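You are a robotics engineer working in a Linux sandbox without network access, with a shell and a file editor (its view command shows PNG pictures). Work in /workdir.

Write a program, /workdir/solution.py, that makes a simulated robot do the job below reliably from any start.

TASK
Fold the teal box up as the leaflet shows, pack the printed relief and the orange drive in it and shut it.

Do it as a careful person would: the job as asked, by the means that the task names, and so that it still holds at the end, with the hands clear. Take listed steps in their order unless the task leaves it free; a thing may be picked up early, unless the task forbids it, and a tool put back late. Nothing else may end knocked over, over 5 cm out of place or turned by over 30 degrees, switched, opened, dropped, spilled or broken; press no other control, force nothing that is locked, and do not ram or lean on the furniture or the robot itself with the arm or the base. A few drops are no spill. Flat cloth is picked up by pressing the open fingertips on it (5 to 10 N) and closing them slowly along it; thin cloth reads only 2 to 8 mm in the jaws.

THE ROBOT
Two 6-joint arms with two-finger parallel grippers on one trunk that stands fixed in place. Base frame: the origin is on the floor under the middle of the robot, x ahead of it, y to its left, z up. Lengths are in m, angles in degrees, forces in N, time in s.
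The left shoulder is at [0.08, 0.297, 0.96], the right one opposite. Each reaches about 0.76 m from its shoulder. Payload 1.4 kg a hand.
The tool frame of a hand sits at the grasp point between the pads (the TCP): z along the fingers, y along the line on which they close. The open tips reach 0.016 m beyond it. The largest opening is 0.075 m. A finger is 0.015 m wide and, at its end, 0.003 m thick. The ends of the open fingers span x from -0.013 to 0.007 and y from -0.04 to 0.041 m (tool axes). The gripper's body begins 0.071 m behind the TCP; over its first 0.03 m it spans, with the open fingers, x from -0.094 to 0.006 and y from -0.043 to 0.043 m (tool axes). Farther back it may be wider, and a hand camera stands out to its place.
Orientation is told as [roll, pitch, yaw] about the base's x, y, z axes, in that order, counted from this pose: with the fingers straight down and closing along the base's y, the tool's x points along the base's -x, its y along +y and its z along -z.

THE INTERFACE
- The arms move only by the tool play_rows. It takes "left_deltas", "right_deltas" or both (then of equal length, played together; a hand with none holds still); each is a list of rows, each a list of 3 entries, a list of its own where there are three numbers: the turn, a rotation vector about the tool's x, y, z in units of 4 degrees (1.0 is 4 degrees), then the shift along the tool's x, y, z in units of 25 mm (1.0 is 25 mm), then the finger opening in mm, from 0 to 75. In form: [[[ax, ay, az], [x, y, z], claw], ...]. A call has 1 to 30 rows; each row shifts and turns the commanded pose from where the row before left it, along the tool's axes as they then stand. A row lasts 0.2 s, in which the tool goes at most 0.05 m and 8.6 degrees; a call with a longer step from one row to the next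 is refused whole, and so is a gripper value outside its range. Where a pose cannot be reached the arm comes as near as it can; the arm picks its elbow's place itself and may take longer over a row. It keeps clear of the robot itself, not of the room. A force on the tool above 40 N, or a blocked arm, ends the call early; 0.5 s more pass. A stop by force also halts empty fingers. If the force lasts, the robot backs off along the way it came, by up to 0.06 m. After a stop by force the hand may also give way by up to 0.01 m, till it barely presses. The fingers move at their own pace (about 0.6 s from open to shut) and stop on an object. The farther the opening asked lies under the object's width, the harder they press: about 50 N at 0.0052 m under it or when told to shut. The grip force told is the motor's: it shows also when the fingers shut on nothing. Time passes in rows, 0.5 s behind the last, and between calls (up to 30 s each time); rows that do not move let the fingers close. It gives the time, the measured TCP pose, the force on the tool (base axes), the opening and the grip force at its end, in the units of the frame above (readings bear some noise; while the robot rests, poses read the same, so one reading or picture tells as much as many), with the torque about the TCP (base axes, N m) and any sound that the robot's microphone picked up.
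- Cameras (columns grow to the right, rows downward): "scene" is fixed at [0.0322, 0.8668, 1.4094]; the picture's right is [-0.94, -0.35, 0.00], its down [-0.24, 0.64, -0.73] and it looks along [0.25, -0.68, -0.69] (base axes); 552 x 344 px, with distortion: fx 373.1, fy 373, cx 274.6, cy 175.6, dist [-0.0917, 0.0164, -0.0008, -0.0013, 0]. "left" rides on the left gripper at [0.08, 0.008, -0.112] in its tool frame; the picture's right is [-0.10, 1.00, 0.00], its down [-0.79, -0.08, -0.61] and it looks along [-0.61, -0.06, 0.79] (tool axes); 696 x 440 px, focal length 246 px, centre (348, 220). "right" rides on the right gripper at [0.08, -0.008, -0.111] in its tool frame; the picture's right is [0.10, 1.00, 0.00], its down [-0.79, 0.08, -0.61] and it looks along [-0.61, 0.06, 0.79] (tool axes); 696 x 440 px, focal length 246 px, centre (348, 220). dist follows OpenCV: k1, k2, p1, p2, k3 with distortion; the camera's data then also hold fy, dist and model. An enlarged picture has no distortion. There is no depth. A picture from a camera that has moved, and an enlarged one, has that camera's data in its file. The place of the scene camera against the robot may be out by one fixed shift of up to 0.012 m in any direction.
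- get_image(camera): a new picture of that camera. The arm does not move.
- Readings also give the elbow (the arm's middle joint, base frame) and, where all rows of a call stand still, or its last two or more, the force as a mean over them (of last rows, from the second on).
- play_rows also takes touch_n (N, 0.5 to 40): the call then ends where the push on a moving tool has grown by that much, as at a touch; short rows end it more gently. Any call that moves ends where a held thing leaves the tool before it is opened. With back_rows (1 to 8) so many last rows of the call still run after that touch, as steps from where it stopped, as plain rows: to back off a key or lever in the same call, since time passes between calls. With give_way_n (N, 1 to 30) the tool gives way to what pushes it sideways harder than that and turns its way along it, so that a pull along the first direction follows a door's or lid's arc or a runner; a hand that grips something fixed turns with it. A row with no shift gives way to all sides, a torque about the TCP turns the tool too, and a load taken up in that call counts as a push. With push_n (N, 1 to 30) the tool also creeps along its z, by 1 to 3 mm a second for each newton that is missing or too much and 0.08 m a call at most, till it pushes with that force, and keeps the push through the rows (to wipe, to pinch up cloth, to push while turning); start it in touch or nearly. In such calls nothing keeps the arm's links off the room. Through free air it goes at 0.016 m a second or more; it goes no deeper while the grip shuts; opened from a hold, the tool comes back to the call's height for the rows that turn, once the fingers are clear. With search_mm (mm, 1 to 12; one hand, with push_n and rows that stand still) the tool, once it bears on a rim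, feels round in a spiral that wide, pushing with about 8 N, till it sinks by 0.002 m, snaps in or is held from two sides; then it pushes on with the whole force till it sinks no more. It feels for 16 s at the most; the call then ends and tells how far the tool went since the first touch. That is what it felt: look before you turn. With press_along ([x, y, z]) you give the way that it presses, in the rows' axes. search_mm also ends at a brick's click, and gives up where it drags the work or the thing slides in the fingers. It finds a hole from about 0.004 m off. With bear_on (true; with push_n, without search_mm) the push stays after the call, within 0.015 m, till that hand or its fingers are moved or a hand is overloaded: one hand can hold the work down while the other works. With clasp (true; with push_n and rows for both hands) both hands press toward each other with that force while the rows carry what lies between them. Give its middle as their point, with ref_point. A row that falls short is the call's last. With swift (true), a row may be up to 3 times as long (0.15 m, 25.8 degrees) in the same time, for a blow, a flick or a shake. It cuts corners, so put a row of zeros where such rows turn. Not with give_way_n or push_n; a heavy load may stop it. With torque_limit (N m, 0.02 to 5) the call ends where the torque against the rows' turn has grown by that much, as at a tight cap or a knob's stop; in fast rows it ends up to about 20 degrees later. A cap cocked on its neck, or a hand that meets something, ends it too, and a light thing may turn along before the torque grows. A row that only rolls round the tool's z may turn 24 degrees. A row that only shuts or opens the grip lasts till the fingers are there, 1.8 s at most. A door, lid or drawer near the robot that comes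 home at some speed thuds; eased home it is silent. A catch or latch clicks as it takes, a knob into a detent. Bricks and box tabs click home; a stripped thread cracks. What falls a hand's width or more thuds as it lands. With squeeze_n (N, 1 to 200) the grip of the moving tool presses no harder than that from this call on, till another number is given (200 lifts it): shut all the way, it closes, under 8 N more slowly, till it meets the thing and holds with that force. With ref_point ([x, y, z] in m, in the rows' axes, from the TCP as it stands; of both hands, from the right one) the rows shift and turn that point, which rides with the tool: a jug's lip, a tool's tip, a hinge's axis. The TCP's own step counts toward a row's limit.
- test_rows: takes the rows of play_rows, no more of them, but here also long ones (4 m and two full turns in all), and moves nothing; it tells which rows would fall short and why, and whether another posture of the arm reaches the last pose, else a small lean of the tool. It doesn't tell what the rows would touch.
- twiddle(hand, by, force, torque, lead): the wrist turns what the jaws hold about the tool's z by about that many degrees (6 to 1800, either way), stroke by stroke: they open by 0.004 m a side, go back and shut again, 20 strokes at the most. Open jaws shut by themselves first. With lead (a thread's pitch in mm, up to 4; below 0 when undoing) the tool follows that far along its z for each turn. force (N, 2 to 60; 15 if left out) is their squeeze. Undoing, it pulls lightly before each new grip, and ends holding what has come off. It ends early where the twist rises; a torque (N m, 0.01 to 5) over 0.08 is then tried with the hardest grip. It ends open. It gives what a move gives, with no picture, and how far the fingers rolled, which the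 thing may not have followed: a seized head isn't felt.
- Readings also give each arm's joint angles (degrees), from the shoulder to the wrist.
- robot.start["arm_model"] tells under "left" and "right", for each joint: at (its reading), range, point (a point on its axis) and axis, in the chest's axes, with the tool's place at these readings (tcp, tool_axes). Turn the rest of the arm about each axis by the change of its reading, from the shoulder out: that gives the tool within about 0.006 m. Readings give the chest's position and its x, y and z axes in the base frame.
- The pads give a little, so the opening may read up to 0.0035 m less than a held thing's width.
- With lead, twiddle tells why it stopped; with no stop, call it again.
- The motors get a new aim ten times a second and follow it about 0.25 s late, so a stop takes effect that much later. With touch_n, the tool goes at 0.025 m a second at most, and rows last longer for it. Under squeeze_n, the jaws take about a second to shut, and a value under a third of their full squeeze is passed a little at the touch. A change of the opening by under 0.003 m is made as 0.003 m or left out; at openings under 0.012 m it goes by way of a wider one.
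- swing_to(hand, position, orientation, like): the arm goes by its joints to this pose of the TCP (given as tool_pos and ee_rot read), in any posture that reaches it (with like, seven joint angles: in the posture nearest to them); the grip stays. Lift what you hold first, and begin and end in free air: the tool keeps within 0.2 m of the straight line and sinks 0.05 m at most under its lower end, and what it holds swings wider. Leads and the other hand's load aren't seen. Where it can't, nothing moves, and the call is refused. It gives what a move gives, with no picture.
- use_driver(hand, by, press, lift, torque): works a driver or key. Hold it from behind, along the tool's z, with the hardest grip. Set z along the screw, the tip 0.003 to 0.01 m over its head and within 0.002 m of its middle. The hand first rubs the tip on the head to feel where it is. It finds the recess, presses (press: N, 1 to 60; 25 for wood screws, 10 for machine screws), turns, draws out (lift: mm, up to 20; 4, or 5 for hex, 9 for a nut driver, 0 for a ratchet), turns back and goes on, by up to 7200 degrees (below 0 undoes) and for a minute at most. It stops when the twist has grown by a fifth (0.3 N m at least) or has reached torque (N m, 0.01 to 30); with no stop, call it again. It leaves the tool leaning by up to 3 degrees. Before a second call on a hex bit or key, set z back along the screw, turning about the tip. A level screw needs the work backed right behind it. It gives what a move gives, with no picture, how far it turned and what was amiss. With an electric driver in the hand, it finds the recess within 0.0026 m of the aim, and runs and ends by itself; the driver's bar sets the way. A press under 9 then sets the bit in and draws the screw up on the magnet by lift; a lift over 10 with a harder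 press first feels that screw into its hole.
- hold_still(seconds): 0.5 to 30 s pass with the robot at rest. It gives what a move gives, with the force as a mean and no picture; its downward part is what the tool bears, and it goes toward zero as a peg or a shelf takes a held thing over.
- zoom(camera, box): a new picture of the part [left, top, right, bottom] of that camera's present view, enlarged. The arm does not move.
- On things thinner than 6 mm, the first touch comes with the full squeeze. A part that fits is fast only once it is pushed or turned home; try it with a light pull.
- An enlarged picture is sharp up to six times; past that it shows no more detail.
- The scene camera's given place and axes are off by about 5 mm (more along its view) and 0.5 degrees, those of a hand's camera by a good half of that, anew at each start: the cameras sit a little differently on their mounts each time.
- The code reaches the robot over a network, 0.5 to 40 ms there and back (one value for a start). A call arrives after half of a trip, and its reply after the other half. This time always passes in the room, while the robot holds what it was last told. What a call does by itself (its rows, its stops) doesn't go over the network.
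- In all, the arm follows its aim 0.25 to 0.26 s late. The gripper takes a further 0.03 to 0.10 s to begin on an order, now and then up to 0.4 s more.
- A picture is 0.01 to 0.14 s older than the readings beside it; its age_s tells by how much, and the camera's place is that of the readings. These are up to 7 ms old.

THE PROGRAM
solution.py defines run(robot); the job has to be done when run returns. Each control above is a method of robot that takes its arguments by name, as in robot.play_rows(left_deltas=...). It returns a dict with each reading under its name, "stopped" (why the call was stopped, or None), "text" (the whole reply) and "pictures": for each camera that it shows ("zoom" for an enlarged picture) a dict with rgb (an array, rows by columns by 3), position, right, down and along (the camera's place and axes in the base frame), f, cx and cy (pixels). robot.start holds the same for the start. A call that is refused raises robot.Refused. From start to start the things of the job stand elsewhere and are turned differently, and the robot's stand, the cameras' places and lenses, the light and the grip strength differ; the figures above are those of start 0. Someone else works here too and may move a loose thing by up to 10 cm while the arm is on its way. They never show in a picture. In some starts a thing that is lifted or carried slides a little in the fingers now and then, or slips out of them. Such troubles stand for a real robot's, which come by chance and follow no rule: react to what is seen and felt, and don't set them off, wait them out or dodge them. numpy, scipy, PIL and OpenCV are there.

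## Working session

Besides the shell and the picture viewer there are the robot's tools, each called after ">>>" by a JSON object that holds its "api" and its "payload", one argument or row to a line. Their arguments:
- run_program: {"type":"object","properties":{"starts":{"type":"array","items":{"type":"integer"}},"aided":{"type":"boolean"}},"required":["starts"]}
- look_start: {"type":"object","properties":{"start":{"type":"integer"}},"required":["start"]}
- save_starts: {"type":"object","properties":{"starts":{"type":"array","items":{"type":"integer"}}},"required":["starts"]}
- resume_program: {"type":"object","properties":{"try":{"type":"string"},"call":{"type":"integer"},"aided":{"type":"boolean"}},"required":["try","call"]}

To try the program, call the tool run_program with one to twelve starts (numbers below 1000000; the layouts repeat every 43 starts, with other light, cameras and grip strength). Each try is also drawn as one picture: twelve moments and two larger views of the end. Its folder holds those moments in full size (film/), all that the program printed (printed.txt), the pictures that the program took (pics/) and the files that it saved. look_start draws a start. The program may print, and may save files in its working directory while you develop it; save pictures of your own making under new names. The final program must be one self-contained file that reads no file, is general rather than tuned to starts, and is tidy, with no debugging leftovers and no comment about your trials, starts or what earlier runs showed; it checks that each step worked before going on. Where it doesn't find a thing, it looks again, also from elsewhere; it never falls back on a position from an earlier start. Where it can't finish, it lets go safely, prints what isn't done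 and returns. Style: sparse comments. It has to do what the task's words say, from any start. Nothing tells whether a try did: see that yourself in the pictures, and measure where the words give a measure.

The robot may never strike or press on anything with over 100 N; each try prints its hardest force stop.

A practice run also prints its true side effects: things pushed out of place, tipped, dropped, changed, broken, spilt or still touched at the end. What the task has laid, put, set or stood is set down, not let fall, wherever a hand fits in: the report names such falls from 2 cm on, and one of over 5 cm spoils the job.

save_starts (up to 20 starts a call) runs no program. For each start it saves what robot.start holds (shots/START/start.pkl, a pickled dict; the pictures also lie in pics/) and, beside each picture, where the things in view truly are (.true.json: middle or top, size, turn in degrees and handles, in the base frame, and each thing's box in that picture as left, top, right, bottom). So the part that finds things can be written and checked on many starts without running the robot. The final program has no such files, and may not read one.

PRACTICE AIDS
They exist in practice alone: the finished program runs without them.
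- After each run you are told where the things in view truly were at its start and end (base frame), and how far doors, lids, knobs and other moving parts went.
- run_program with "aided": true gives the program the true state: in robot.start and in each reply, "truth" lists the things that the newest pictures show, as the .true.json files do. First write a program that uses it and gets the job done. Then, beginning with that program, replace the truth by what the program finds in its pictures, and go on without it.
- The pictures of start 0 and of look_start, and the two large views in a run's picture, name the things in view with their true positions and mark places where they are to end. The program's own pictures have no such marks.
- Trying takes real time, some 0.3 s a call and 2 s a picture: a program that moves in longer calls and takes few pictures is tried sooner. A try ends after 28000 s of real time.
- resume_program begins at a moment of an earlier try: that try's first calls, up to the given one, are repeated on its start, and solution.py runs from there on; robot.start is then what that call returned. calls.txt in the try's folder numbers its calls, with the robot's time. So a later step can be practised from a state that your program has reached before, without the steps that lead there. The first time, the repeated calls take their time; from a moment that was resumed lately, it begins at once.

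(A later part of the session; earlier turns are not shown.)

```bash
cd /workdir && wc runs/111_start*/log.txt && grep -n -v "sight\|SOUND" runs/111_start22/log.txt | cut -c1-150 | tail -150
```

```text
   298   3933  19994 runs/111_start12/log.txt
   319   4359  21864 runs/111_start16/log.txt
   258   3477  17808 runs/111_start19/log.txt
   299   3962  20100 runs/111_start21/log.txt
   266   3696  18361 runs/111_start22/log.txt
   232   2982  15063 runs/111_start25/log.txt
   239   3160  16177 runs/111_start26/log.txt
   253   3404  17197 runs/111_start27/log.txt
   247   3344  16815 runs/111_start28/log.txt
   240   3163  16301 runs/111_start29/log.txt
   227   3022  15287 runs/111_start30/log.txt
   231   3096  15432 runs/111_start31/log.txt
  3109  41598 210399 total
116:375 roll in [-21.2   3. ] out [28.1 29.2] F [ 0.4 -1.5 21.6] gap 55.8 4 top=40 inn=12
117:380 look l 156 0.83 [429.3 142.1   2.1] [12.3 -5.9 -0.9] top=17/18
118:385 sq in [-25.4   4.7] out [46.9  3.6] F [-0.8  0.2 23.4] gap 72.3 8 top=18
119:386 roll in [-22.    3.6] out [31.9 32.6] F [-0.9 -0.3 22.8] gap 61.2 0 top=50 inn=11
120:391 look l 164 0.86 [429.6 141.4   2. ] [12.6 -6.6 -1. ] top=23/24
121:395 sq in [-26.2   4.6] out [44.   3.3] F [-0.9  0.  23.2] gap 70.2 6 top=24
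122:396 roll in [-23.6   3.5] out [27.3 31.2] F [ 0.4 -1.3 22.5] gap 57.9 0 top=59 inn=10
123:401 look l 161 0.86 [429.4 141.8   2.2] [12.4 -6.2 -0.8] top=28/30
124:404 sq in [-26.2   4.6] out [39.8  3. ] F [-1.4  0.2 24.1] gap 66.0 3 top=34 inn=3
125:405 roll in [-28.6   3.4] out [18.8 28. ] F [-0.9 -0.2 22.4] gap 53.4 0 top=72 inn=10
126:410 look l 158 0.86 [430.  141.2   2.1] [12.  -5.8 -0.9] top=39/38
127:414 sq in [-25.2   4.1] out [31.2  2.7] F [-1.   1.4 22.4] gap 56.4 2 top=48 inn=4
128:415 roll in [-29.6   3.5] out [ 8.2 23.1] F [-0.8 -0.7 22.5] gap 42.6 0 top=86 inn=10
129:416 over in [-27.5   2.7] out [-12.7  10.7] F [-0.8 -0.5 23. ] gap 16.8 0 fe-=85 top=135 inn=7 fe+=85
130:421 look l 142 0.77 [430.4 140.4   2. ] [12.4 -5.6 -1. ] top=79/76
131:421 >> raise_front t=679
132:428 sq in [-9.8  4.4] out [46.9  3. ] F [-0.9  1.3 22.2] gap 56.7 3 fe-=82 top=85 inn=2
133:429 roll in [-14.3   3.6] out [32.3 26.6] F [-0.7  0.  22.4] gap 51.9 2 fro=35 top=90
134:434 look l 245 0.84 [431.8 139.4   1.9] [13.8 -6.6 -1.1] fro=11/16 top=84/76
135:441 sq in [-23.6   5.2] out [42.4  4.7] F [-0.7  0.4 23.2] gap 66.0 8 fro=17 top=81
136:442 roll in [-25.6   3.3] out [25.3 30.2] F [-1.  -1.2 22.6] gap 57.6 0 fro=55
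137:447 look l 351 0.85 [430.4 140.5   2. ] [12.4 -5.5 -1. ] fro=7/28 top=94/77
138:454 sq in [-23.3   5.4] out [38.5  4.3] F [ 0.3  1.5 23. ] gap 61.8 7 fro=33 top=77
139:455 roll in [-26.    3.3] out [21.6 28.2] F [-0.1  0.2 21. ] gap 53.7 0 fro=65
140:460 look l 262 0.83 [432.1 140.6   1.9] [13.1 -5.4 -1.1] fro=18/34 top=84/76
141:467 sq in [-21.1   5.6] out [40.1  4.9] F [-1.   1.1 23.7] gap 61.2 0 fro=34
142:468 roll in [-26.9   3.7] out [21.1 28.5] F [ 0.1 -0.4 20.5] gap 54.0 0 fro=63
143:473 look l 240 0.81 [431.8 139.8   2. ] [12.8 -5.2 -1. ] fro=26/34 top=75/77
144:479 sq in [-24.5   5.5] out [38.2  4.1] F [-0.5  1.9 22.6] gap 62.7 0 fro=34
145:480 roll in [-29.5   3.5] out [15.9 26.8] F [ 0.8  0.6 20.4] gap 51.0 0 fe-=92 fro=77 top=73 fe+=87
146:485 look l 220 0.82 [432.7 139.    2. ] [13.7 -5.  -1. ] fro=30/41 top=70/73
147:491 sq in [-23.6   6.3] out [36.7  5.4] F [ 1.7 -0.1 23.3] gap 60.3 1 fe-=82 fro=41 fe+=84
148:492 roll in [-33.2   2.6] out [17.5 21.4] F [ 0.4  0.5 22.1] gap 54.0 0 fe-=84 fro=70
149:497 look l 240 0.82 [432.4 137.4   2. ] [12.4 -5.6 -1. ] fro=33/41 top=67/73
150:504 sq in [-26.1   6. ] out [36.6  4.6] F [-1.   0.9 23.2] gap 62.7 1 fe-=82 fro=41
151:505 roll in [-31.4   3. ] out [16.1 19.8] F [-0.5  0.6 22.7] gap 50.4 2 s-=78 fe-=90 fro=76 s+=81 fe+=87
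152:510 look l 339 0.87 [433.5 135.5   2.1] [13.5 -6.5 -0.9] fro=38/42 top=60/72
153:516 sq in [-26.4   5.3] out [34.2  4.2] F [ 1.9  0.8 23.3] gap 60.6 1 fe-=82 fro=44 fe+=84
154:517 roll in [-34.1   3.5] out [11.3 19.8] F [-2.   0.5 23. ] gap 48.3 0 fe-=96 fro=82 top=68 fe+=93
155:522 look l 347 0.87 [433.  134.6   2.1] [13.  -6.4 -0.9] fro=40/45 top=58/68
156:528 sq in [-27.1   5. ] out [33.5  3.8] F [-1.1  1.7 23.4] gap 60.6 1 fe-=82 fro=45 fe+=84
157:529 roll in [-33.9   3.5] out [ 7.8 20.5] F [-0.4  1.1 21.7] gap 45.0 0 fe-=102 fro=87 top=64 fe+=99
158:534 look l 333 0.89 [433.4 133.3   2. ] [12.4 -5.7 -1. ] fro=45/50 top=52/64
159:Trouble: the front wall does not stay up
160:534 >> recover t=845
161:544 look l 224 0.73 [432.2 134.7   2.2] [11.2 -4.3 -0.8] top=52/64
162:544 >> build_front t=859
163:551 spy relief 0.94 1.00 [ 476. -178.   73.] [11. -8. -1.]
164:551 spy drive 0.83 1.00 [ 375. -208.   85.] [ 8. -8. -2.]
165:556 look l 191 0.89 [433.6 133.8   1.8] [12.6 -5.2 -1.2] fro=51/50 top=70/64 inn=45/1
166:556 >> raise_front t=876
167:568 look r 64 0.56 [436.2 137.9   2.1] [15.2 -1.1 -0.9] top=70/64 inn=45/1
168:568 >> roll_over t=892
169:570 up in [-45.9  72.3] out [ 5.3 23.4] F [ -0.1 -10.4   1.2] gap 70.8 4 fe-=107 fro=92 top=60 fe+=106
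170:574 175 in [-33.2  43.3] out [ 8.3 22.2] F [ -0.8 -10.1   0.5] gap 46.5 24 s-=90 fe-=100 fro=69 top=91 s+=90 inn=20 fe+=97
171:578 185 in [-34.   45.1] out [ 7.4 23.9] F [-3.  -8.3 15.4] gap 46.5 24 
172:582 200 in [-32.5  42.1] out [ 7.2 24.4] F [-1.8 -7.5 15.6] gap 43.5 27 fe-=89 top=71 inn=48 fe+=88
173:586 215 in [-31.1  35.7] out [ 4.8 22.1] F [-1.5 -5.6 15.6] gap 38.4 24 fro=75 top=36 inn=91
174:590 228 in [-31.8  34.2] out [ 2.3 19.9] F [-2.  -4.7 15.5] gap 36.9 32 fro=78 top=21 inn=107
175:591 STOP stopped in row 4 (right hand): the held thing left the tool; the commanded pose is now the measured one
176:593 low in [-28.1   6.1] out [2.8 6.5] F [-2.  -5.1  9.3] gap 30.9 3 s-=86 fro=88 top=55 s+=86 inn=92
177:594 clamp in [-8.1  5.4] out [0.3 5.6] F [-0.5 -3.1  3.6] gap 8.4 59 s-=88 fro=90 top=69 s+=88 inn=111
178:595 eased in [-8.3  7.9] out [0.7 7.9] F [ 0.3 -2.1 13.7] gap 9.0 15 top=71 inn=109
179:599 look r 126 0.93 [433.9 135.6   2.4] [12.9 -3.4 -0.6] fro=91/90 top=83/75 inn=96/104
180:599 >> seat t=926
182:604 seat [  2.1 -79.6  53.6] top=84 inn=95
183:608 look r 124 0.93 [435.5 135.7   2.5] [14.5 -3.3 -0.5] fro=90/89 top=83/85 inn=96/94
184:609 >> crease_lid t=941
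185:612 >> raise_flap wing+ t=946
186:616 look l 110 0.91 [431.8 136.1   2.1] [10.8 -2.9 -0.9] w+=2/0
187:623 sq in [-18.4   2.1] out [34.4  0.3] F [ 5.1  0.8 22.9] gap 52.8 13 
188:624 roll in [-15.6   4.5] out [17.3 18.3] F [ 1.8  0.6 14.6] gap 35.7 0 
189:628 look l 114 0.93 [433.  136.3   1.9] [11.  -2.7 -1.1] w+=2/0
190:634 sq in [-16.3   1.4] out [35.8 -0.3] F [ 4.4  0.4 23.8] gap 52.2 17 
191:635 roll in [-16.6   5.2] out [15.5 18.6] F [ 0.   0.8 17.1] gap 34.8 0 
192:639 look l 113 0.90 [434.5 136.8   1.7] [11.5 -3.2 -0.3] w+=2/0
193:643 sq in [-18.8   2.7] out [34.2  1.1] F [ 3.6 -0.2 23.8] gap 53.1 14 
194:644 roll in [-15.8   4.4] out [14.4 16.7] F [ 1.6  0.4 14.3] gap 32.7 0 
195:648 look l 113 0.91 [435.  136.9   1.6] [12.  -3.1 -0.4] w+=2/0
196:654 sq in [-15.7   1.4] out [35.9 -0.6] F [ 4.3  0.  22.7] gap 51.6 8 
197:655 roll in [-17.   6.] out [14.3 19.1] F [ 2.  -0.3 15. ] gap 33.9 0 
198:659 look l 111 0.90 [436.  137.    1.4] [12.  -3.  -0.6] w+=2/0
199:665 sq in [-15.6   2.4] out [34.5  0.4] F [ 3.9  0.3 22.7] gap 50.1 16 
200:666 roll in [-14.5   5. ] out [15.6 17.8] F [ 2.8  0.9 14.1] gap 32.7 0 
201:670 look l 110 0.89 [437.3 137.2   1.1] [11.3 -3.8 -0.9] w+=3/0
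202:675 sq in [-16.    1.7] out [34.6 -0.4] F [ 4.9  0.  23.8] gap 50.7 16 
203:676 roll in [-15.8   5.2] out [14.6 17.9] F [ 1.8  0.3 15.2] gap 33.0 0 
204:680 look l 110 0.89 [437.9 137.7   0.9] [10.9 -3.3 -1.1] w+=3/0
205:686 sq in [-18.8   2.4] out [34.9  0.7] F [ 5.9  0.5 23. ] gap 53.7 15 
206:687 roll in [-17.7   4.6] out [12.7 16.8] F [ 2.5 -0.4 13.4] gap 32.7 0 
207:691 look l 110 0.89 [437.8 137.4   0.9] [10.8 -3.6 -1.1] w+=2/0
208:696 sq in [-16.8   1.6] out [35.4 -0.5] F [ 3.3  0.9 22.9] gap 52.2 17 
209:697 roll in [-16.3   5.5] out [14.2 17.9] F [ 1.9  0.8 15.2] gap 33.0 0 
210:701 look l 115 0.93 [438.9 138.    0.7] [11.9 -3.  -0.3] w+=3/0
211:707 sq in [-18.1   2.3] out [34.9  0.4] F [ 3.9  1.1 22.5] gap 53.1 10 
212:708 roll in [-15.4   5. ] out [14.9 17.4] F [ 3.2  0.1 13.1] gap 32.7 0 
213:712 look l 110 0.89 [440.6 138.1   0.7] [12.6 -2.9 -0.3] w+=3/0
214:718 sq in [-14.    2.6] out [34.6  0.5] F [ 2.4  0.  23.3] gap 48.6 10 
215:719 roll in [-15.7   4.2] out [15.8 17.4] F [ 1.7  0.2 13.9] gap 34.2 0 
216:723 look l 108 0.87 [441.4 138.5   0.5] [12.4 -2.5 -0.5] w+=2/0
217:730 sq in [-19.4   2.3] out [32.5  1.1] F [ 3.3  0.3 21.9] gap 51.9 17 w+=2
218:731 roll in [-14.9   4.8] out [16.5 18.3] F [ 2.2  0.  13.6] gap 34.2 0 
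219:735 look l 107 0.88 [441.4 138.6   0.3] [11.4 -3.4 -0.7] w+=2/0
220:740 sq in [-16.    1.7] out [35.5 -0.7] F [ 1.8  0.1 21.7] gap 51.6 12 
221:741 roll in [-15.5   5.2] out [16.4 18.3] F [ 2.  -0.2 14.8] gap 34.5 0 
222:745 look l 106 0.88 [442.7 138.5   0. ] [11.7 -3.5 -1. ] w+=2/0
223:751 sq in [-16.8   2.4] out [34.2  0.4] F [ 3.3  0.6 22.2] gap 51.0 15 
224:752 roll in [-14.1   4.8] out [17.  17.7] F [ 3.3  0.5 12.5] gap 33.6 0 
225:756 look l 107 0.87 [444.2 139.6  -0.2] [12.2 -3.4 -0.2] w+=2/0
226:762 sq in [-13.    2.3] out [32.8  0.1] F [ 3.6  1.4 21.6] gap 45.9 15 
227:763 roll in [-13.9   4.9] out [16.4 18. ] F [ 2.5  0.1 14.3] gap 33.0 0 
228:767 look l 109 0.88 [444.4 139.6  -0.4] [11.4 -3.4 -0.4] w+=3/0
229:773 sq in [-16.6   2.7] out [33.2  0.7] F [ 4.  -0.7 21.7] gap 49.8 16 
230:774 roll in [-13.6   3.6] out [16.3 16.1] F [ 1.2 -0.4 12.1] gap 32.4 0 
231:778 look l 107 0.88 [446.8 140.5  -0.6] [12.8 -2.5 -0.6] w+=2/0
232:785 sq in [-11.9   2.6] out [36.1  0.5] F [ 3.4 -1.2 22.3] gap 48.0 9 
233:786 roll in [-18.3   3.8] out [13.6 17.5] F [ 1.3  0.1 13.4] gap 34.8 0 
234:790 look l 106 0.88 [446.2 140.5  -0.8] [11.2 -3.5 -0.8] w+=2/0
235:795 sq in [-15.4   2.2] out [34.6  0.4] F [ 3.6  0.2 22.1] gap 50.1 12 
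236:796 roll in [-15.    4.9] out [16.8 18.2] F [ 1.9  0.9 14.1] gap 34.5 0 
237:800 look l 106 0.87 [448.2 141.1  -1. ] [12.2 -2.9 -1. ] w+=2/0
238:806 sq in [-11.3   2.3] out [33.   0.1] F [ 3.3 -0.9 22.8] gap 44.4 12 
239:807 roll in [-13.4   5.2] out [18.1 19. ] F [ 1.1  0.  14.9] gap 34.5 0 
240:811 look l 108 0.89 [448.7 141.1  -1.3] [11.7 -2.9 -0.3] w+=3/0
241:818 sq in [-17.    2.8] out [33.4  1.1] F [ 2.9  0.2 22.7] gap 50.4 15 
242:819 roll in [-14.7   4.3] out [15.5 16.9] F [ 2.5 -0.1 12.4] gap 32.7 0 
243:823 look l 109 0.87 [449.4 141.7  -1.4] [12.4 -3.3 -0.4] w+=2/0
244:829 sq in [-12.5   2.2] out [33.  -0.1] F [ 3.1 -0.1 21.6] gap 45.6 14 
245:830 roll in [-14.5   5.3] out [17.7 19.4] F [ 3.8 -0.5 12. ] gap 35.1 0 
246:834 look l 112 0.90 [449.3 141.9  -1.5] [11.3 -3.1 -0.5] w+=3/0
247:840 sq in [-13.5   2.4] out [34.1  0.7] F [ 4.7  0.8 21.6] gap 47.7 16 
248:841 roll in [-13.8   5.4] out [17.3 19.1] F [ 2.2  0.8 13.3] gap 33.9 0 
249:845 look l 111 0.87 [450.3 141.9  -2. ] [11.3 -3.1 -1. ] w+=3/0
250:852 sq in [-10.2   2.8] out [34.2  0.9] F [ 3.1  0.4 22. ] gap 44.4 15 
251:853 roll in [-14.6   4.9] out [17.1 18.5] F [ 2.7 -0.1 11.7] gap 34.5 0 
252:857 look l 107 0.88 [451.5 142.   -2. ] [11.5 -3.  -1. ] w+=2/0
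253:863 sq in [-12.5   2.7] out [33.1  0.9] F [ 4.5  0.8 21.4] gap 45.6 10 
254:864 roll in [-12.4   3.8] out [18.1 17.2] F [ 3.   0.  12.4] gap 33.3 0 
255:868 look l 108 0.89 [453.  143.2  -2.4] [12.  -2.8 -0.4] w+=2/0
256:875 sq in [-7.4  2.5] out [35.8  0.5] F [ 0.3 -0.3 24.1] gap 43.2 15 
257:876 roll in [-15.4   4.3] out [15.  17.2] F [-0.2 -0.3 16. ] gap 33.0 0 
258:880 look l 109 0.88 [454.8 143.8  -2.6] [12.8 -2.2 -0.6] w+=2/0
259:886 sq in [-13.6   2.9] out [33.5  1. ] F [ 1.6 -0.5 23.6] gap 47.1 15 
260:887 roll in [-13.4   3.9] out [17.4 17.4] F [ 1.6 -1.4 15.6] gap 33.6 0 
261:891 look l 109 0.88 [455.8 143.8  -3. ] [11.8 -3.2 -1. ] w+=2/0
262:898 sq in [-8.7  2.1] out [34.8  0.1] F [ 4.8  0.8 21.2] gap 43.5 10 
263:899 roll in [-14.1   4.6] out [15.7 17.2] F [ 2.4  0.4 11.6] gap 32.4 0 
264:903 look l 118 0.89 [457.8 144.5  -3.5] [12.8 -3.5 -0.5] w+=2/0
265:Trouble: the wing does not stay up
266:QUIT
```

```bash
cd /workdir && tail -62 runs/111_start25/log.txt | cut -c1-170; cat src/i_lid.py
```

```text
551 look l 117 0.93 [388.4 157.6   0.3] [7.4 0.6 0.3] w-=33/35
556 sq in [-38.3   2.1] out [25.7  0.7] F [-1.4 -0.1 22.6] gap 64.0 9 w-=36
557 roll in [-39.4   4.5] out [-0.9 24.9] F [-2.6  0.8 26.2] gap 43.6 0 w-=98
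558 over in [-37.7   4.6] out [-16.3  16.3] F [ 1.3  0.7 23.2] gap 24.4 0 w-=133
563 look l 111 0.94 [389.4 157.9   0.7] [ 9.4 -0.1  0.7] w-=78/78
568 overfold in [-49.8   3.2] out [-17.   10.8] F [ 1.5  0.3 18.6] gap 33.6 0 w-=151
573 look l 102 0.87 [387.1 158.1   0.6] [7.1 0.1 0.6] w-=90/90
573 >> raise_flap flap t=919
577 look l 206 0.66 [389.  159.8   0.8] [9.  1.8 0.8] fla=5/0
581 sq in [-17.4   2.9] out [32.9  0.8] F [-0.4  6.2 22.7] gap 50.4 16 w-=90
582 roll in [-17.9   4.2] out [24.6 22.8] F [-0.7  4.2 25.2] gap 46.4 11 fla=39
586 look l 204 0.84 [388.6 160.    0.8] [8.6 2.  0.8] fla=14/15
592 sq in [-33.5   2.9] out [32.5  1.9] F [-0.7  0.3 21.3] gap 66.0 10 fla=16
593 roll in [-38.1   3.9] out [ 7.4 27.2] F [ 0.1  0.4 23.3] gap 51.2 4 fla=74
598 look l 197 0.84 [389.6 159.2   0.7] [9.6 2.2 0.7] fla=39/39
603 sq in [-39.4   2.8] out [21.8  1.3] F [ 0.6 -1.  21.7] gap 61.2 4 fla=50
604 roll in [-45.3   3.6] out [-6.7 23. ] F [-0.3  0.  23.8] gap 43.2 0 fla=104
609 look l 198 0.82 [390.  159.8   0.8] [9.  1.8 0.8] fla=58/57
609 >> pack t=972
613 look l 223 0.86 [388.2 159.2   0.8] [7.2 1.2 0.8] 
615 spy relief None
615 spy drive None
621 spy relief 0.97 1.00 [ 371. -200.   91.] [14. -2.  1.]
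621 >> take relief [ 371. -198.  -89.] t=986
625 spy relief 0.98 1.00 [ 368. -197.   91.] [11.  1.  1.]
634 >> put [421.1 165.7 -89.2] t=1007
644 look l 219 0.83 [388.4 159.    1. ] [7.4 1.  1. ] 
646 spy relief 0.99 1.00 [421. 165.  91.] [11.  1.  1.]
646 spy drive None
652 spy drive 0.89 1.00 [ 485. -188.   24.] [13. -2.  2.]
652 >> take drive [ 486.8 -187.2 -156. ] t=1034
656 spy drive 0.93 1.00 [ 489. -187.   22.] [17. -1.  0.]
665 >> put [355.3 164.4 -89. ] t=1054
675 look l 210 0.83 [388.3 158.9   1. ] [7.3 0.9 1. ] 
677 spy relief 0.97 1.00 [420. 164.  90.] [10.  0.  0.]
677 spy drive None
682 spy drive 0.64 1.00 [357. 174.  84.] [12. 16. -7.]
685 spy drive 0.76 0.80 [363. 187.  82.] [18. 29. -9.]
688 spy drive None
691 spy drive None
694 spy drive None
697 spy drive 0.80 1.00 [357. 165.  90.] [12.  7. -1.]
701 spy drive 0.82 1.00 [359. 164.  92.] [14.  6.  1.]
701 >> pull drive t=1104
713 spy drive 0.86 1.00 [ 367. -190.   99.] [16. -1. -1.]
717 spy drive 0.86 1.00 [ 367. -190.  101.] [16. -1.  1.]
717 >> take drive [ 366.6 -188.   -79. ] t=1128
721 spy drive None
Trouble: the box is not where it was expected
732 >> recover t=1148
While looking for the box: the box is not where it was expected
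746 >> pack t=1164
Trouble: the box is not where it was expected
754 >> recover t=1170
While looking for the box: the box is not where it was expected
768 >> pack t=1187
Trouble: the box is not where it was expected
777 >> recover t=1194
While looking for the box: the box is not where it was expected
790 >> pack t=1210
Trouble: the box is not where it was expected
QUIT
from h_front import *


def on_lid(back, lid, r, off=1.5):
    """A point of the lid, r from its hinge and `off` outside its middle, across the back crease."""
    return [0, 1.5] + 43 * ray(back) + r * ray(back + lid) + off * ray(back + lid - 90)


def ahead(p):
    """The same point across the front crease."""
    return np.array([-p[0] - 173.3, p[1]])


class Closer(Builder):
    """Swings the lid over and tucks its flap in."""

    def lid_needs(self):
        back, front = Crease(self, self.left, [42, 86.7], [0, 1], 1, 12), Crease(self, self.right, [-18, -86.6], [0, -1], -1, 20)
        return (self.need(self.left, [back.tips(215, 30, -36, 0), back.tips(-116, 107, -36, 0)]),
                self.need(self.right, [front.tips(-46, 110, 2, 65), front.tips(-20, 46, 0, 25, (0, -10))]))

    def steady(self):
        """Holds the box by its front wall, leaning out of the flap's way."""
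        c = Crease(self, self.right, [-18, -86.6], [0, -1], -1, 10)
        self.lift(c.arm, 100)
        self.travel(c.arm, c.tips(60, 110, -35, 52))
        self.look(c.arm)
        self.go(c.arm, c.tips(-5, 70, -35, 0), c.tips(-5, 54, -35, 0))
        self.settle(c.arm)
        self.go(c.arm, *[c.tips(-5, 43, -35, 0, (0, -force)) for force in (0, 0, 2, 5, 10)], pace=4)
        self.note(c, 'steady')

    def behind_lid(self, u):
        """The back crease, with the hand leaning as far as it must to reach behind the open lid."""
        options = [Crease(self, self.left, [u, 86.7], [0, 1], 1, lean) for lean in (0, 6, 12, 18)]
        return next((c for c in options if c.arm.margin(c.tips(235, 150, -15, 0), c.tips(245, 70, -28, 0)) > 0), options[-1])

    def raise_lid(self):
        """Lifts the lid by its flap until it stays off the table."""
        c, flap = self.behind_lid(0), self.angle('flap')

        def grip(t, r, gap, shut=None):
            roll = t + flap - 90
            return c.tips(*(on_lid(0.85 * t, 0.15 * t, 162.8, 0) + r * ray(t + flap) - gap / 2 * ray(roll)), roll, gap, shut=shut)

        self.travel(c.arm, grip(0, 85, 26))
        self.go(c.arm, grip(0, 42, 26))
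        self.settle(c.arm)
        self.go(c.arm, grip(0, 16, 26), pace=12)
        self.go(c.arm, *[grip(0, 16, 3, 0)] * 4, squeeze_n=12)
        self.note(c, 'grip')
        self.go(c.arm, *[grip(t, 16, 3, 0) for t in (5, 10, 20, 30, 40, 50, 58, 65, 50, 40, 28)], pace=19)
        self.go(c.arm, *[grip(28, 16, 30)] * 3, grip(28, 55, 30), c.tips(190, 170, -10, 30))

    def swing_lid(self):
        """Pushes the lid over from behind, until the wings are between the sides."""
        c = self.behind_lid(42)
        lean = c.lean

        def behind(back, lid):
            c.lean = lean * np.clip((126 - back - lid) / 80, 0, 1)
            return c.tips(*(on_lid(back, lid, 164, 4) - 30 * ray(max(back + lid, 59))), -36, 0)

        self.go(c.arm, c.tips(235, 150, -15, 0), c.tips(245, 70, -28, 0), c.tips(215, 30, -36, 0), behind(13, 0))
        self.go(c.arm, *[behind(*k) for k in ((22, 2), (30, 4), (42, 7), (54, 9), (66, 11), (78, 12), (90, 14), (91, 25), (91, 35))], pace=15)
        self.note(c, 'upright')
        self.go(c.arm, *[behind(91, lid) for lid in (45, 55, 63)], pace=15)
        self.note(c, 'swung')
        self.angles.update({'back': 91, 'lid': 63})

    def tuck(self):
        """The right hand takes the lid over and bends the flap in; the left one backs the box."""
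        c, stop = Crease(self, self.right, [-18, -86.6], [0, -1], -1, 20), Crease(self, self.left, [-18, 86.7], [0, 1], 1)
        arm = c.arm

        def on(lid, up, roll, gap, force=0):
            return c.tips(*ahead(on_lid(90.5, lid, 141, 1.5 + up)), roll, gap, (0, -force))

        def astride(slope, flap, force=0):
            knee = on_lid(90.5, slope - 90.5, 162.8, 0)
            inner = ahead(knee - 22 * ray(slope) + 5.5 * ray(slope - 90))
            span = ahead(knee + 22 * ray(slope + flap) + 2.5 * ray(slope + flap - 90)) - inner
            return c.tips(*inner, atan2(span[1], span[0]), norm(span), -force * ray(180 - slope))

        lid = min(self.angle('back', 'lid') - 91, 66)
        self.go(arm, on(lid, 16, -18, 65))
        self.look(arm, ('lid', 45, 80), span=20)
        self.go(arm, on(lid, 16, -18, 65), on(68, 0, -18, 65), pace=10)
        self.note(c, 'take')
        self.go(stop.arm, raised(stop.arm.goal, 15), stop.tips(45, 100, -30, 0), stop.tips(35, 30, -12, 0), stop.tips(25, 6, -12, 0))
        self.settle(stop.arm)
        self.go(stop.arm, stop.tips(6, 5, -12, 0), stop.tips(6, -3, -12, 0), *[stop.tips(6, -2, -12, 0, (0, -k)) for k in (3, 8, 15)], pace=5)
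        self.note(stop, 'stop')
        self.go(arm, on(68, 2, 2, 65))
        self.look(arm, ('lid', 60, 78))
        rest = bent = min(self.angle('flap'), 70)
        self.go(arm, on(68, 2, 2, 65), astride(159, rest - 12))
        for flap, force in ((102, 4), (108, 5.5), (114, 7), (120, 8.5)):
            self.go(arm, *[astride(160, a, force * (a - rest) / (flap - rest)) for a in np.linspace(bent, flap, int((flap - bent) / 7) + 2)],
                    *[astride(slope, flap, force) for slope in (160, 163, 166, 169, 171)], squeeze_n=30)
            self.note(c, 'tuck')
            if arm.miss()[2] < 6:
                self.go(arm, on(81, 4, -30, 40), on(82, 3, -15, 36), on(90, 2, 0, 30, 2), *[on(90, 0, 0, 30, 8)] * 3, pace=6)
                self.note(c, 'pressed')
                self.hold(8)
                break
            self.go(arm, astride(166, flap, force), astride(160, flap, force))
            bent = flap
        else:
            self.go(arm, astride(159, rest - 12), on(68, 2, 2, 65))
        self.go(stop.arm, stop.tips(8, 0, -12, 0), stop.tips(16, 5, -12, 0), stop.tips(50, 60, -12, 0), stop.tips(90, 130, -12, 0))
        self.go(arm, arm.goal, raised(arm.goal, 30), on(55, 25, -10, 65), pace=10)

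    def shut(self):
        left, right = self.arms
        self.angles.setdefault('back', 0)
        if self.setbacks:
            self.travel(right, Crease(self, right, [-18, -86.6], [0, -1], -1, 10).tips(70, 120, -35, 52))
            shapes = combinations(back=range(0, 91, 10), lid=range(0, 97, 8))
            self.look(right, [k for k in shapes if k['lid'] < k['back'] + 25], span=40)
        if self.angle('back', 'lid') < 70:
            self.stage(*self.lid_needs())
        for _ in range(5):
            slope = self.angle('back', 'lid')
            if slope > 174:
                return
            if slope < 125:
                self.steady()
                if slope < 5:
                    self.lift(left, 100)
                    self.travel(left, self.crease('flap')[0].tips(-45, 75, 0, 75))
                    self.look(left, ('flap', 30, 100))
                    self.raise_lid()
                    self.look(left, combinations(back=range(0, 45, 3), lid=(0, 6)))
                    if self.angle('back', 'lid') < 5:
                        self.lift(right, 100)
                        continue
                self.swing_lid()
                out = -self.box[:3, 1]
                self.go(right, right.goal, *[pose(k * out + h * Z) @ right.goal for k, h in ((10, 8), (50, 30), (60, 90))])
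            self.tuck()
            self.hold(3)
            self.look(right, combinations(back=(78, 84, 89), lid=range(45, 97, 3)))
        raise Trouble('the lid does not stay shut')
```

```bash
cd /workdir && cat src/c_arm.py src/d_eyes.py
```

```text
from b_world import *


class Stopped(Trouble):
    pass


def aim(T, gap=None, force=(0, 0, 0), off=0):
    """A waypoint for the fingertips' middle, with a force to exert `off` along the closing line."""
    force = np.asarray(force, float)
    return T, gap, np.r_[force, np.cross(off * T[:3, 1], force)]


def moved(M, point):
    T, gap, wrench = point if isinstance(point, tuple) else aim(point)
    return M @ T, gap, (wrench.reshape(2, 3) @ M[:3, :3].T).ravel()


class Arm:
    """Kinematics of one soft arm. Forces are exerted by commanding the joints' spring deflection."""
    JOINTS = [0, 1, 3, 4, 5, 6]
    STIFF = np.radians([80e3, 80e3, 80e3, 10e3, 10e3, 10e3])
    SAG = np.array([0, 65, 80, 280, 350, 0]) * 1e-6
    PLAY = np.array([0.14, 0.02, 0.02, 0.04, 0.07, 0.08])
    LAG = np.array([0.13, 0.35, 0.3, 0.22, 0.2, 0.22])
    MASS = np.array([1.3, 0.9, 0.45, 0.35, 0.7])
    TIP = pose([0, 0, 16])
    FINGER = np.array([(0, -6, 3), (27, -31, 6.5), (47, -49, 16), (60, -90, 27), (75, -90, 27)])

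    def __init__(self, start, hand):
        model = start['arm_model'][hand]
        chest = pose(1000 * np.array(start['chest position']), np.array(start['chest axes']).T)
        self.hand, self.side = hand, 1 if hand == 'left' else -1
        self.zero, self.limits = np.array(model['at'])[self.JOINTS], np.array(model['range'], float)[self.JOINTS].T
        self.pivots = apply(chest, 1000 * np.array(model['point'])[self.JOINTS])
        self.axes = np.array([unit(chest[:3, :3] @ model['axis'][j]) for j in self.JOINTS])
        tool = Rotation.from_matrix(chest[:3, :3] @ np.array(model['tool_axes']).T).as_matrix()
        self.home = pose(apply(chest, 1000 * np.array(model['tcp'])), tool)
        self.error, self.base, self.fix = np.zeros(12), np.eye(4), np.eye(4)
        self.q, self.way, self.caution = self.zero.copy(), np.zeros(6), 0
        self.read(start)
        self.mount = inv(self.chain(self.q)[0]) @ Picture(start['pictures'][hand]).T
        self.gap = min(self.opening, 75)
        self.adopt()

    def chain(self, q):
        R, t, pivots, axes = np.eye(3), np.zeros(3), [], []
        for p, axis, angle in zip(self.pivots, self.axes, q - self.zero):
            pivots.append(R @ p + t)
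            axes.append(R @ axis)
            turn = rot(axis, angle)
            t, R = t + R @ (p - turn @ p), R @ turn
        return pose(t, R) @ self.home, np.array(pivots), np.array(axes)

    def inverse(self, T, q, bounds=(-180, 180), weight=3.5):
        """weight: how many mm of miss a degree of miss counts for."""
        for _ in range(50):
            F, P, A = self.chain(q)
            miss = np.r_[T[:3, 3] - F[:3, 3], weight * rotvec(T[:3, :3] @ F[:3, :3].T)]
            if norm(miss) < 0.01:
                break
            J = np.vstack([np.radians(np.cross(A, F[:3, 3] - P)).T, weight * A.T])
            for _ in range(2):
                d = np.linalg.solve(J.T @ J + 0.003 * np.eye(6), J.T @ miss)
                J[:, (q <= bounds[0]) & (d < 0) | (q >= bounds[1]) & (d > 0)] = 0
            last, q = q, np.clip(q + d * min(1, 23 / (np.abs(d).max() + 1e-9)), *bounds)
            if np.abs(q - last).max() < 1e-3:
                break
        return q, norm(miss)

    def read(self, reply):
        T = pose(1000 * np.array(reply[self.hand + '_tool_pos']), rpy(*reply[self.hand + '_ee_rot']))
        q = self.inverse(T, np.array(reply[self.hand + '_joint angles'])[self.JOINTS])[0]
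        self.way, self.q = np.clip(self.way + (q - self.q) / 0.2, -1, 1), q
        self.force = np.array(reply[self.hand + '_wrist_force'])
        self.opening, self.grip = 1000 * reply[self.hand + '_finger_gap'], reply[self.hand + '_grip_force']

    def adopt(self):
        """Takes the measured posture as the commanded one."""
        self.sent, self.meant = self.q.copy(), self.q.copy()
        self.wrench, self.trim = np.zeros(6), np.zeros(6)
        self.goal = self.tip(self.meant)

    def weight(self, q):
        T, P, A = self.chain(q)
        centres = np.vstack([(P[1:5] + P[2:6]) / 2, P[5] + 40 * T[:3, 2]])
        moment = np.cumsum((centres * self.MASS[:, None])[::-1], 0)[::-1]
        lever = moment - np.cumsum(self.MASS[::-1])[::-1, None] * P[1:]
        return np.r_[0, (np.cross(lever, -9.81 * Z) * A[1:]).sum(1)]

    def bent(self):
        """The present posture with the links' give and the joints' play."""
        d = self.sent - self.q
        load = self.STIFF * np.sign(d) * np.maximum(np.abs(d) - self.LAG, 0)
        return self.q + self.SAG * (self.weight(self.q) - load) - self.PLAY * self.way

    def tip(self, q=None):
        q = self.bent() if q is None else q + self.SAG * self.weight(q)
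        return self.fix @ self.base @ self.chain(q + self.error[:6])[0] @ self.TIP

    def eye(self, q=None, error=None):
        q, error = self.bent() if q is None else q, self.error if error is None else error
        return self.base @ self.chain(q + error[:6])[0] @ self.mount @ shift(error[6:])

    def shape(self, gap):
        """Corners of the hand's convex parts, from the fingertips' middle."""
        rings = [[corners((x, 6), (s * gap / 2, s * (gap / 2 + thick)), (-h,)) for h, x, thick in self.FINGER] for s in (1, -1)]
        return [np.vstack(pair) for r in rings for pair in zip(r, r[1:])] + [corners((-94, 0), (-47, 47), (-125, -78))]

    def clearance(self, T, gap, P):
        """How far the hand and its camera stay from these points."""
        Q = apply(inv(T), P)
        x, y, h = Q[:, 0], np.abs(Q[:, 1]) - gap / 2, -Q[:, 2]
        back, thick = [np.interp(h, self.FINGER[:, 0], self.FINGER[:, k]) for k in (1, 2)]
        fingers = np.max([-h, 0.75 * (back - x), x - 6, -y, y - thick], 0)
        return min(fingers.min(), norm(Q - [80, 0, -128], axis=1).min() - 26)

    def joints(self, T, near, weight=3.5):
        offset = self.error[:6] + self.SAG * self.weight(near)
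        bounds = self.limits + offset + [[1, 1, 16, 1, 1, 1], [-1] * 6]
        q, miss = self.inverse(inv(self.fix @ self.base) @ T @ inv(self.TIP), near + offset, bounds, weight)
        return q - self.error[:6] - self.SAG * self.weight(q), miss

    def bearing(self, p):
        return atan2(*(p - self.pivots[0])[1::-1])

    def bias(self, q, wrench):
        F, P, A = self.chain(q)
        J = np.cross(A, (F @ self.TIP)[:3, 3] - P)
        bias = (J @ wrench[:3] + A @ wrench[3:]) * (1 / self.STIFF + self.SAG)
        return bias * min(1, 103 / (norm(np.radians(bias) @ J) + 1e-9))

    def leeway(self, q):
        """How far the camera and the wrist stay from the robot's shelf, the arm's foot and the trunk."""
        F, P, _ = self.chain(q)
        x, y, z = apply(F, self.mount[:3, 3])
        shelf, foot = np.hypot(max(x - 162, 0), max(z - 852, 0)), np.hypot(x - 70, y - self.pivots[0, 1])
        return min(shelf - 25, foot - 98, P[3:, 0].min() - 229) - self.caution

    def posture(self, T, wrench=np.zeros(6)):
        """Joint angles for a pose, and their margin to the limits and the trunk (below zero if out of reach)."""
        turn = self.zero[0] + self.axes[0, 2] * (self.bearing(T[:3, 3]) - self.bearing(self.home[:3, 3]))
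        for roll in (0, -85, 85):
            q, miss = self.joints(T, np.array([turn, 55, 80, 35, 90, roll]))
            if miss < 0.1:
                sent = q + self.bias(q, wrench)
                return q, min(*(sent - self.limits[0]), *(self.limits[1] - sent), q[2] - 28, self.leeway(q), self.leeway(sent))
        return q, -miss

    def margin(self, *points):
        return min(self.posture(*(p[::2] if isinstance(p, tuple) else (p,)))[1] for p in points)

    def command(self, T, gap, wrench):
        """Joint command for a waypoint, with a lead against the joints' friction. At a limit, the tilt yields."""
        q, miss = self.joints(T, self.meant)
        if miss > 0.1:
            q, miss = self.joints(T, self.meant, 0.4)
        if miss > 8:
            raise Stopped('the %s hand cannot reach there' % self.hand)
        if np.abs(q - self.meant).max() > 1e-3:
            self.trim = (self.LAG + self.PLAY) * np.tanh((q - self.meant) / 0.15)
        self.meant, self.goal, self.gap, self.wrench = q, T, gap, wrench
        sent, bias = q + self.trim, self.bias(q, wrench)
        share = next((k for k in (1, 0.9, 0.8, 0.7, 0.6) if self.leeway(sent + k * bias) > min(self.leeway(sent) - 1, 0)), 0.5)
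        return np.r_[np.clip(sent + share * bias, *self.limits), gap]

    def step(self, q0, q1):
        return unshift(inv(self.chain(q0[:6])[0]) @ self.chain(q1[:6])[0])

    def miss(self):
        return (self.tip() - self.goal)[:3, 3]


class Mover:
    """Plays waypoints on the robot and keeps the arms' state."""

    def __init__(self, robot):
        self.robot = robot
        self.left, self.right = self.arms = Arm(robot.start, 'left'), Arm(robot.start, 'right')
        self.clicks, self.held, self.setbacks = 0, None, 0

    def other(self, arm):
        return self.right if arm is self.left else self.left

    def call(self, name, **arguments):
        try:
            reply = getattr(self.robot, name)(**arguments)
        except self.robot.Refused as refusal:
            raise Stopped('a call was refused: %s' % refusal)
        if 'left_tool_pos' in reply:
            for arm in self.arms:
                arm.read(reply)
        self.clicks += str(reply.get('heard')).count('click')
        return reply

    def hold(self, seconds):
        self.call('hold_still', seconds=seconds)

    def send(self, arm, plan, **options):
        """Plays joint commands, cut into rows that keep within the limits of a row."""
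        way = [np.r_[arm.sent, plan[0][6]]]
        for command in plan:
            s = arm.step(way[-1], command)
            way += list(np.linspace(way[-1], command, int(max(norm(s[:3]) / 46, norm(s[3:]) / 8)) + 2)[1:])
        steps = [(arm.step(a, b), float(np.clip(b[6], 0, 75))) for a, b in zip(way, way[1:31])]
        rows = [[(s[3:] / 4).tolist(), (s[:3] / 25).tolist(), gap] for s, gap in steps]
        reply = self.call('play_rows', **{arm.hand + '_deltas': rows}, **options)
        arm.sent, rest = way[len(rows)][:6], way[len(rows) + 1:]
        stop = reply.get('stopped') or ('out of reach' if 'out of reach' in reply.get('text', '') else '')
        row = re.search(r'row (\d+).*left the tool', stop)
        if row and not self.held:
            # Card that slips out from between the pads ends the call too, and takes the other hand's push away.
            other, rest = self.other(arm), way[min(int(row[1]) + 1, len(way) - 1):]
            push, arm.sent, other.sent = np.linspace(other.q, other.sent, 4)[1:], arm.q.copy(), other.q.copy()
            if other.wrench.any():
                self.send(other, [np.r_[q, other.gap] for q in push])
        elif stop:
            if stop == 'out of reach':
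                arm.caution = min(arm.caution + 4, 12)
            for halted in self.arms if reply.get('stopped') else [arm]:
                halted.adopt()
            raise Stopped('a move was cut short: %s' % stop)
        if rest:
            self.send(arm, rest, **options)

    def go(self, arm, *way, pace=35, **options):
        """Moves along straight lines through the waypoints, at most `pace` mm a row."""
        plan = []
        for point in way:
            T, gap, wrench = point if isinstance(point, tuple) else aim(point)
            T0, gap0, wrench0 = arm.goal, arm.gap, arm.wrench
            gap = gap0 if gap is None else gap
            d = unshift(inv(T0) @ T)
            n = int(max(norm(d[:3]) / pace, norm(d[3:]) / 7, norm((wrench - wrench0)[:3]) / 5) - 1e-6) + 1
            for t in np.arange(1, n + 1) / n:
                plan.append(arm.command(mix(T0, T, t), gap0 + t * (gap - gap0), wrench0 + t * (wrench - wrench0)))
        self.send(arm, plan, **options)

    def route(self, arm, T):
        """Poses on the way to T by the joints, never lower than the lower end."""
        q0, q1 = arm.meant, arm.posture(T)[0]
        fine = [arm.tip(q) for q in np.linspace(q0, q1, int(np.abs(q1 - q0).max() / 1.5) + 2)]
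        floor, way = min(fine[0][2, 3], T[2, 3]), [fine[0]]
        for P, after in zip(fine[1:], fine[2:]):
            d = unshift(inv(way[-1]) @ after)
            if norm(d[:3]) > 38 or norm(d[3:]) > 6.9:
                way.append(raised(P, max(floor - P[2, 3], 0)))
        return way[1:] + [T]

    def travel(self, arm, point, gap=None):
        T, gap = point[:2] if isinstance(point, tuple) else (point, gap)
        self.go(arm, *[aim(P, gap) for P in self.route(arm, T)], pace=44)
        self.resync(arm)

    def resync(self, arm):
        """In free air: mends the record of the command where a stop has changed it."""
        if np.abs(arm.q + arm.LAG * arm.way - arm.sent).max() > 1.3:
            goal, gap = arm.goal, arm.gap
            arm.adopt()
            arm.sent = arm.q + arm.LAG * arm.way
            self.go(arm, aim(goal, gap))

    def settle(self, arm, within=1.5):
        """In free air: trims the command until the tips are where they should be."""
        self.resync(arm)
        for _ in range(2):
            if norm(arm.miss()) > within:
                arm.trim = np.clip(arm.trim + 0.8 * (arm.meant - arm.q + arm.PLAY * arm.way), -1.1, 1.1)
                self.send(arm, [np.r_[np.clip(arm.meant + arm.trim, *arm.limits), arm.gap]])
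from c_arm import *


class Watcher(Mover):
    """Keeps the box's place and hinge angles up to date from the hand cameras."""

    def __init__(self, robot):
        super().__init__(robot)
        self.box, self.angles, self.ground, self.views = None, {}, None, []

    def picture(self, arm, data=None):
        if not data:
            self.hold(0.5)
            data = self.call('get_image', camera=arm.hand)['pictures'][arm.hand]
        pic = Picture(data)
        for part in arm.shape(arm.opening):
            pic.hide(inv(arm.TIP) @ arm.mount, part)
        if self.ground is None:
            self.views.append((pic, arm, arm.bent()))
        else:
            # Beyond the table's edge, grey is the floor and not a part of the robot.
            pixels = np.dstack(np.indices(pic.shown.shape)[::-1])
            pic.clear[(pic.lift(arm.eye(), pixels, TABLE)[..., 0] < self.ground.edge + 10) & (pic.shown > 0)] = 1
        return pic

    def look(self, arm, options=({},), span=15):
        """options: (hinge, low, high), or a list of possible angles for the hinges that may have moved far."""
        if len(options) == 3:
            options = [{options[0]: a} for a in np.arange(options[1], options[2] + 1, 3)]
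        for span in (span, 40, 120):
            pic = self.picture(arm)
            eye = arm.eye()
            fit = CARD.track(pic, inv(self.box) @ eye, self.angles, options, span)
            if fit['count'] >= 35 and fit['share'] >= (0.45 if fit['count'] > 90 else 0.55):
                break
        else:
            raise Trouble('the box is not where it was expected')
        seen = eye @ inv(fit['T'])
        self.box = planar(*flat(seen))
        arm.fix = self.box @ inv(seen)
        arm.goal = arm.tip(arm.meant)
        self.angles = {k: a if 'ear' in k else max(a, 0) for k, a in fit['angles'].items()}
        return fit

    def facing(self, arm, p, lean=0, turn=0, roll=0):
        """A pose with the fingers down at p, leaning away from the arm's foot."""
        return pose(p, rot(Z, arm.bearing(p)) @ rpy(roll, -lean, 0) @ rot(Z, turn))

    def overlook(self, span):
        self.travel(self.left, self.facing(self.left, apply(self.box, [0, 60, 130])), 75)
        self.look(self.left, span=span)

    def park(self, arm):
        self.travel(arm, self.facing(arm, np.array([290, 430 * arm.side, TABLE + 190])), 75)

    def sight(self, arm, yaws, pic=None):
        """Finds the flat blank anywhere in this hand's picture."""
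        pic = pic or self.picture(arm)
        fits = [CARD.refine(pic, inv(B) @ arm.eye(), {}, {}, (16, 12, 9, 6, 4, 3, 2, 2), (40, 40, 30, 5, 5, 8))
                for B in CARD.search(pic, arm.eye(), yaws)]
        return max((f for f in fits if f['count'] > 70 and f['share'] > 0.7), key=lambda f: f['count'], default=None)

    def find_box(self):
        arm = self.left
        yaws, spots = np.arange(-180, 180, 4), [(420, 220), (330, 30), (340, 360), (340, 190)]
        fit = self.sight(arm, yaws, self.picture(arm, self.robot.start['pictures'][arm.hand]))
        self.picture(self.right, self.robot.start['pictures']['right'])
        while not fit:
            if not spots:
                raise Trouble('the flat box is not to be seen')
            self.travel(arm, pose([*spots.pop(), TABLE + 260], rpy(0, -8, 0)), 75)
            fit = self.sight(arm, yaws)
        self.box = planar(*flat(arm.eye() @ inv(fit['T'])))
        return [(arm.bent(), fit)]

    def calibrate(self, arm, views):
        """Finds the arm's joint and camera errors from views of the flat blank."""
        spots = apply(self.box, [[0, v, 0] for v in range(-60, 200, 20)])
        spot = spots[norm(spots[:, :2] - [380, 170 * arm.side], axis=1).argmin()]
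        foot, known = arm.pivots[0] * [1, 1, 0], self.box
        out = unit(spot * [1, 1, 0] - foot)
        for back, height, lean, turn, roll in ((50, 150, 8, 0, 0), (120, 160, 5, 55, 0), (80, 105, 20, 20, -25),
                                               (80, 105, 20, -20, 25), (120, 125, 12, -55, 0)):
            for r in np.arange(min((spot - foot) @ out - back, 370 / max(out[0], 0.8)), 150, -10):
                T = self.facing(arm, foot + r * out + (TABLE + height) * Z, lean, turn, roll)
                if arm.margin(T) > 6:
                    self.travel(arm, T, 75)
                    fit = self.sight(arm, flat(self.box)[2] + np.arange(-12, 13, 3))
                    if fit:
                        views.append((arm.bent(), fit))
                        known = self.adjust(arm, views, known)
                    break
        if len(views) < 3:
            raise Trouble('the %s hand cannot see the box' % arm.hand)
        if arm is self.left:
            self.box = planar(*flat(known))
        arm.base = self.box @ inv(known)
        arm.goal = arm.tip(arm.meant)

    def adjust(self, arm, views, box):
        """Fits the arm's errors and the box's place, as this arm would read it, to the views."""
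        spread = np.array([1, 1, 1, 2.5, 2.5, 2.5, 2, 2, 3, 0.25, 0.25, 0.25, 99, 99, 3, 0.4, 0.4, 99])
        level = planar(*flat(box))
        roots = [np.linalg.cholesky(fit['H'] + 1e-6 * np.eye(6)).T / np.sqrt(fit['count']) / 0.2 for _, fit in views]

        def residuals(x):
            into = inv(level @ shift(x[12:]))
            misfit = [root @ unshift(into @ arm.eye(q, x[:12]) @ inv(fit['T'])) for root, (q, fit) in zip(roots, views)]
            return np.r_[np.ravel(misfit), x / spread]

        x = least_squares(residuals, np.r_[arm.error, np.zeros(6)], loss='soft_l1', f_scale=3).x
        arm.error = x[:12]
        arm.goal = arm.tip(arm.meant)
        return level @ shift(x[12:])

    def angle(self, *names):
        return sum(self.angles.get(name, 0) for name in names)


class Crease:
    """Hand poses in the plane across a crease: s runs outward from it, z up from the table."""

    def __init__(self, job, arm, at, way, flip, lean=0, room=56):
        self.job, self.arm, self.origin, self.way = job, arm, np.r_[at, 0.0], np.r_[way, 0.0]
        self.flip, self.lean, self.room, self.lead = flip, lean, room, np.zeros(2)

    def tips(self, s, z, roll, gap, force=(0, 0), outer=False, shut=None):
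        """Puts the inner (or outer) fingertip at s, z; a positive roll lifts the outer one."""
        across = self.way * cos(roll) + Z * sin(roll)
        R = frame(self.way * sin(roll) - Z * cos(roll), self.flip * np.cross(Z, self.way)) @ rot(Y, -self.lean)
        half = -gap / 2 if outer else gap / 2
        T = self.job.box @ pose(self.origin + s * self.way + z * Z + half * across, R)
        push = self.job.box[:3, :3] @ (force[0] * self.way + force[1] * Z)
        return aim(T, gap if shut is None else shut, push, -half * np.sign(R[:, 1] @ across))

    def where(self):
        """Measured (s, z) of the inner and the outer fingertip."""
        T = inv(self.job.box) @ self.arm.tip()
        half = T[:3, 1] * np.sign(T[:3, 1] @ self.way) * self.arm.opening / 2
        return (T[:3, 3] - self.origin + [-half, half]) @ np.c_[self.way, Z]
```

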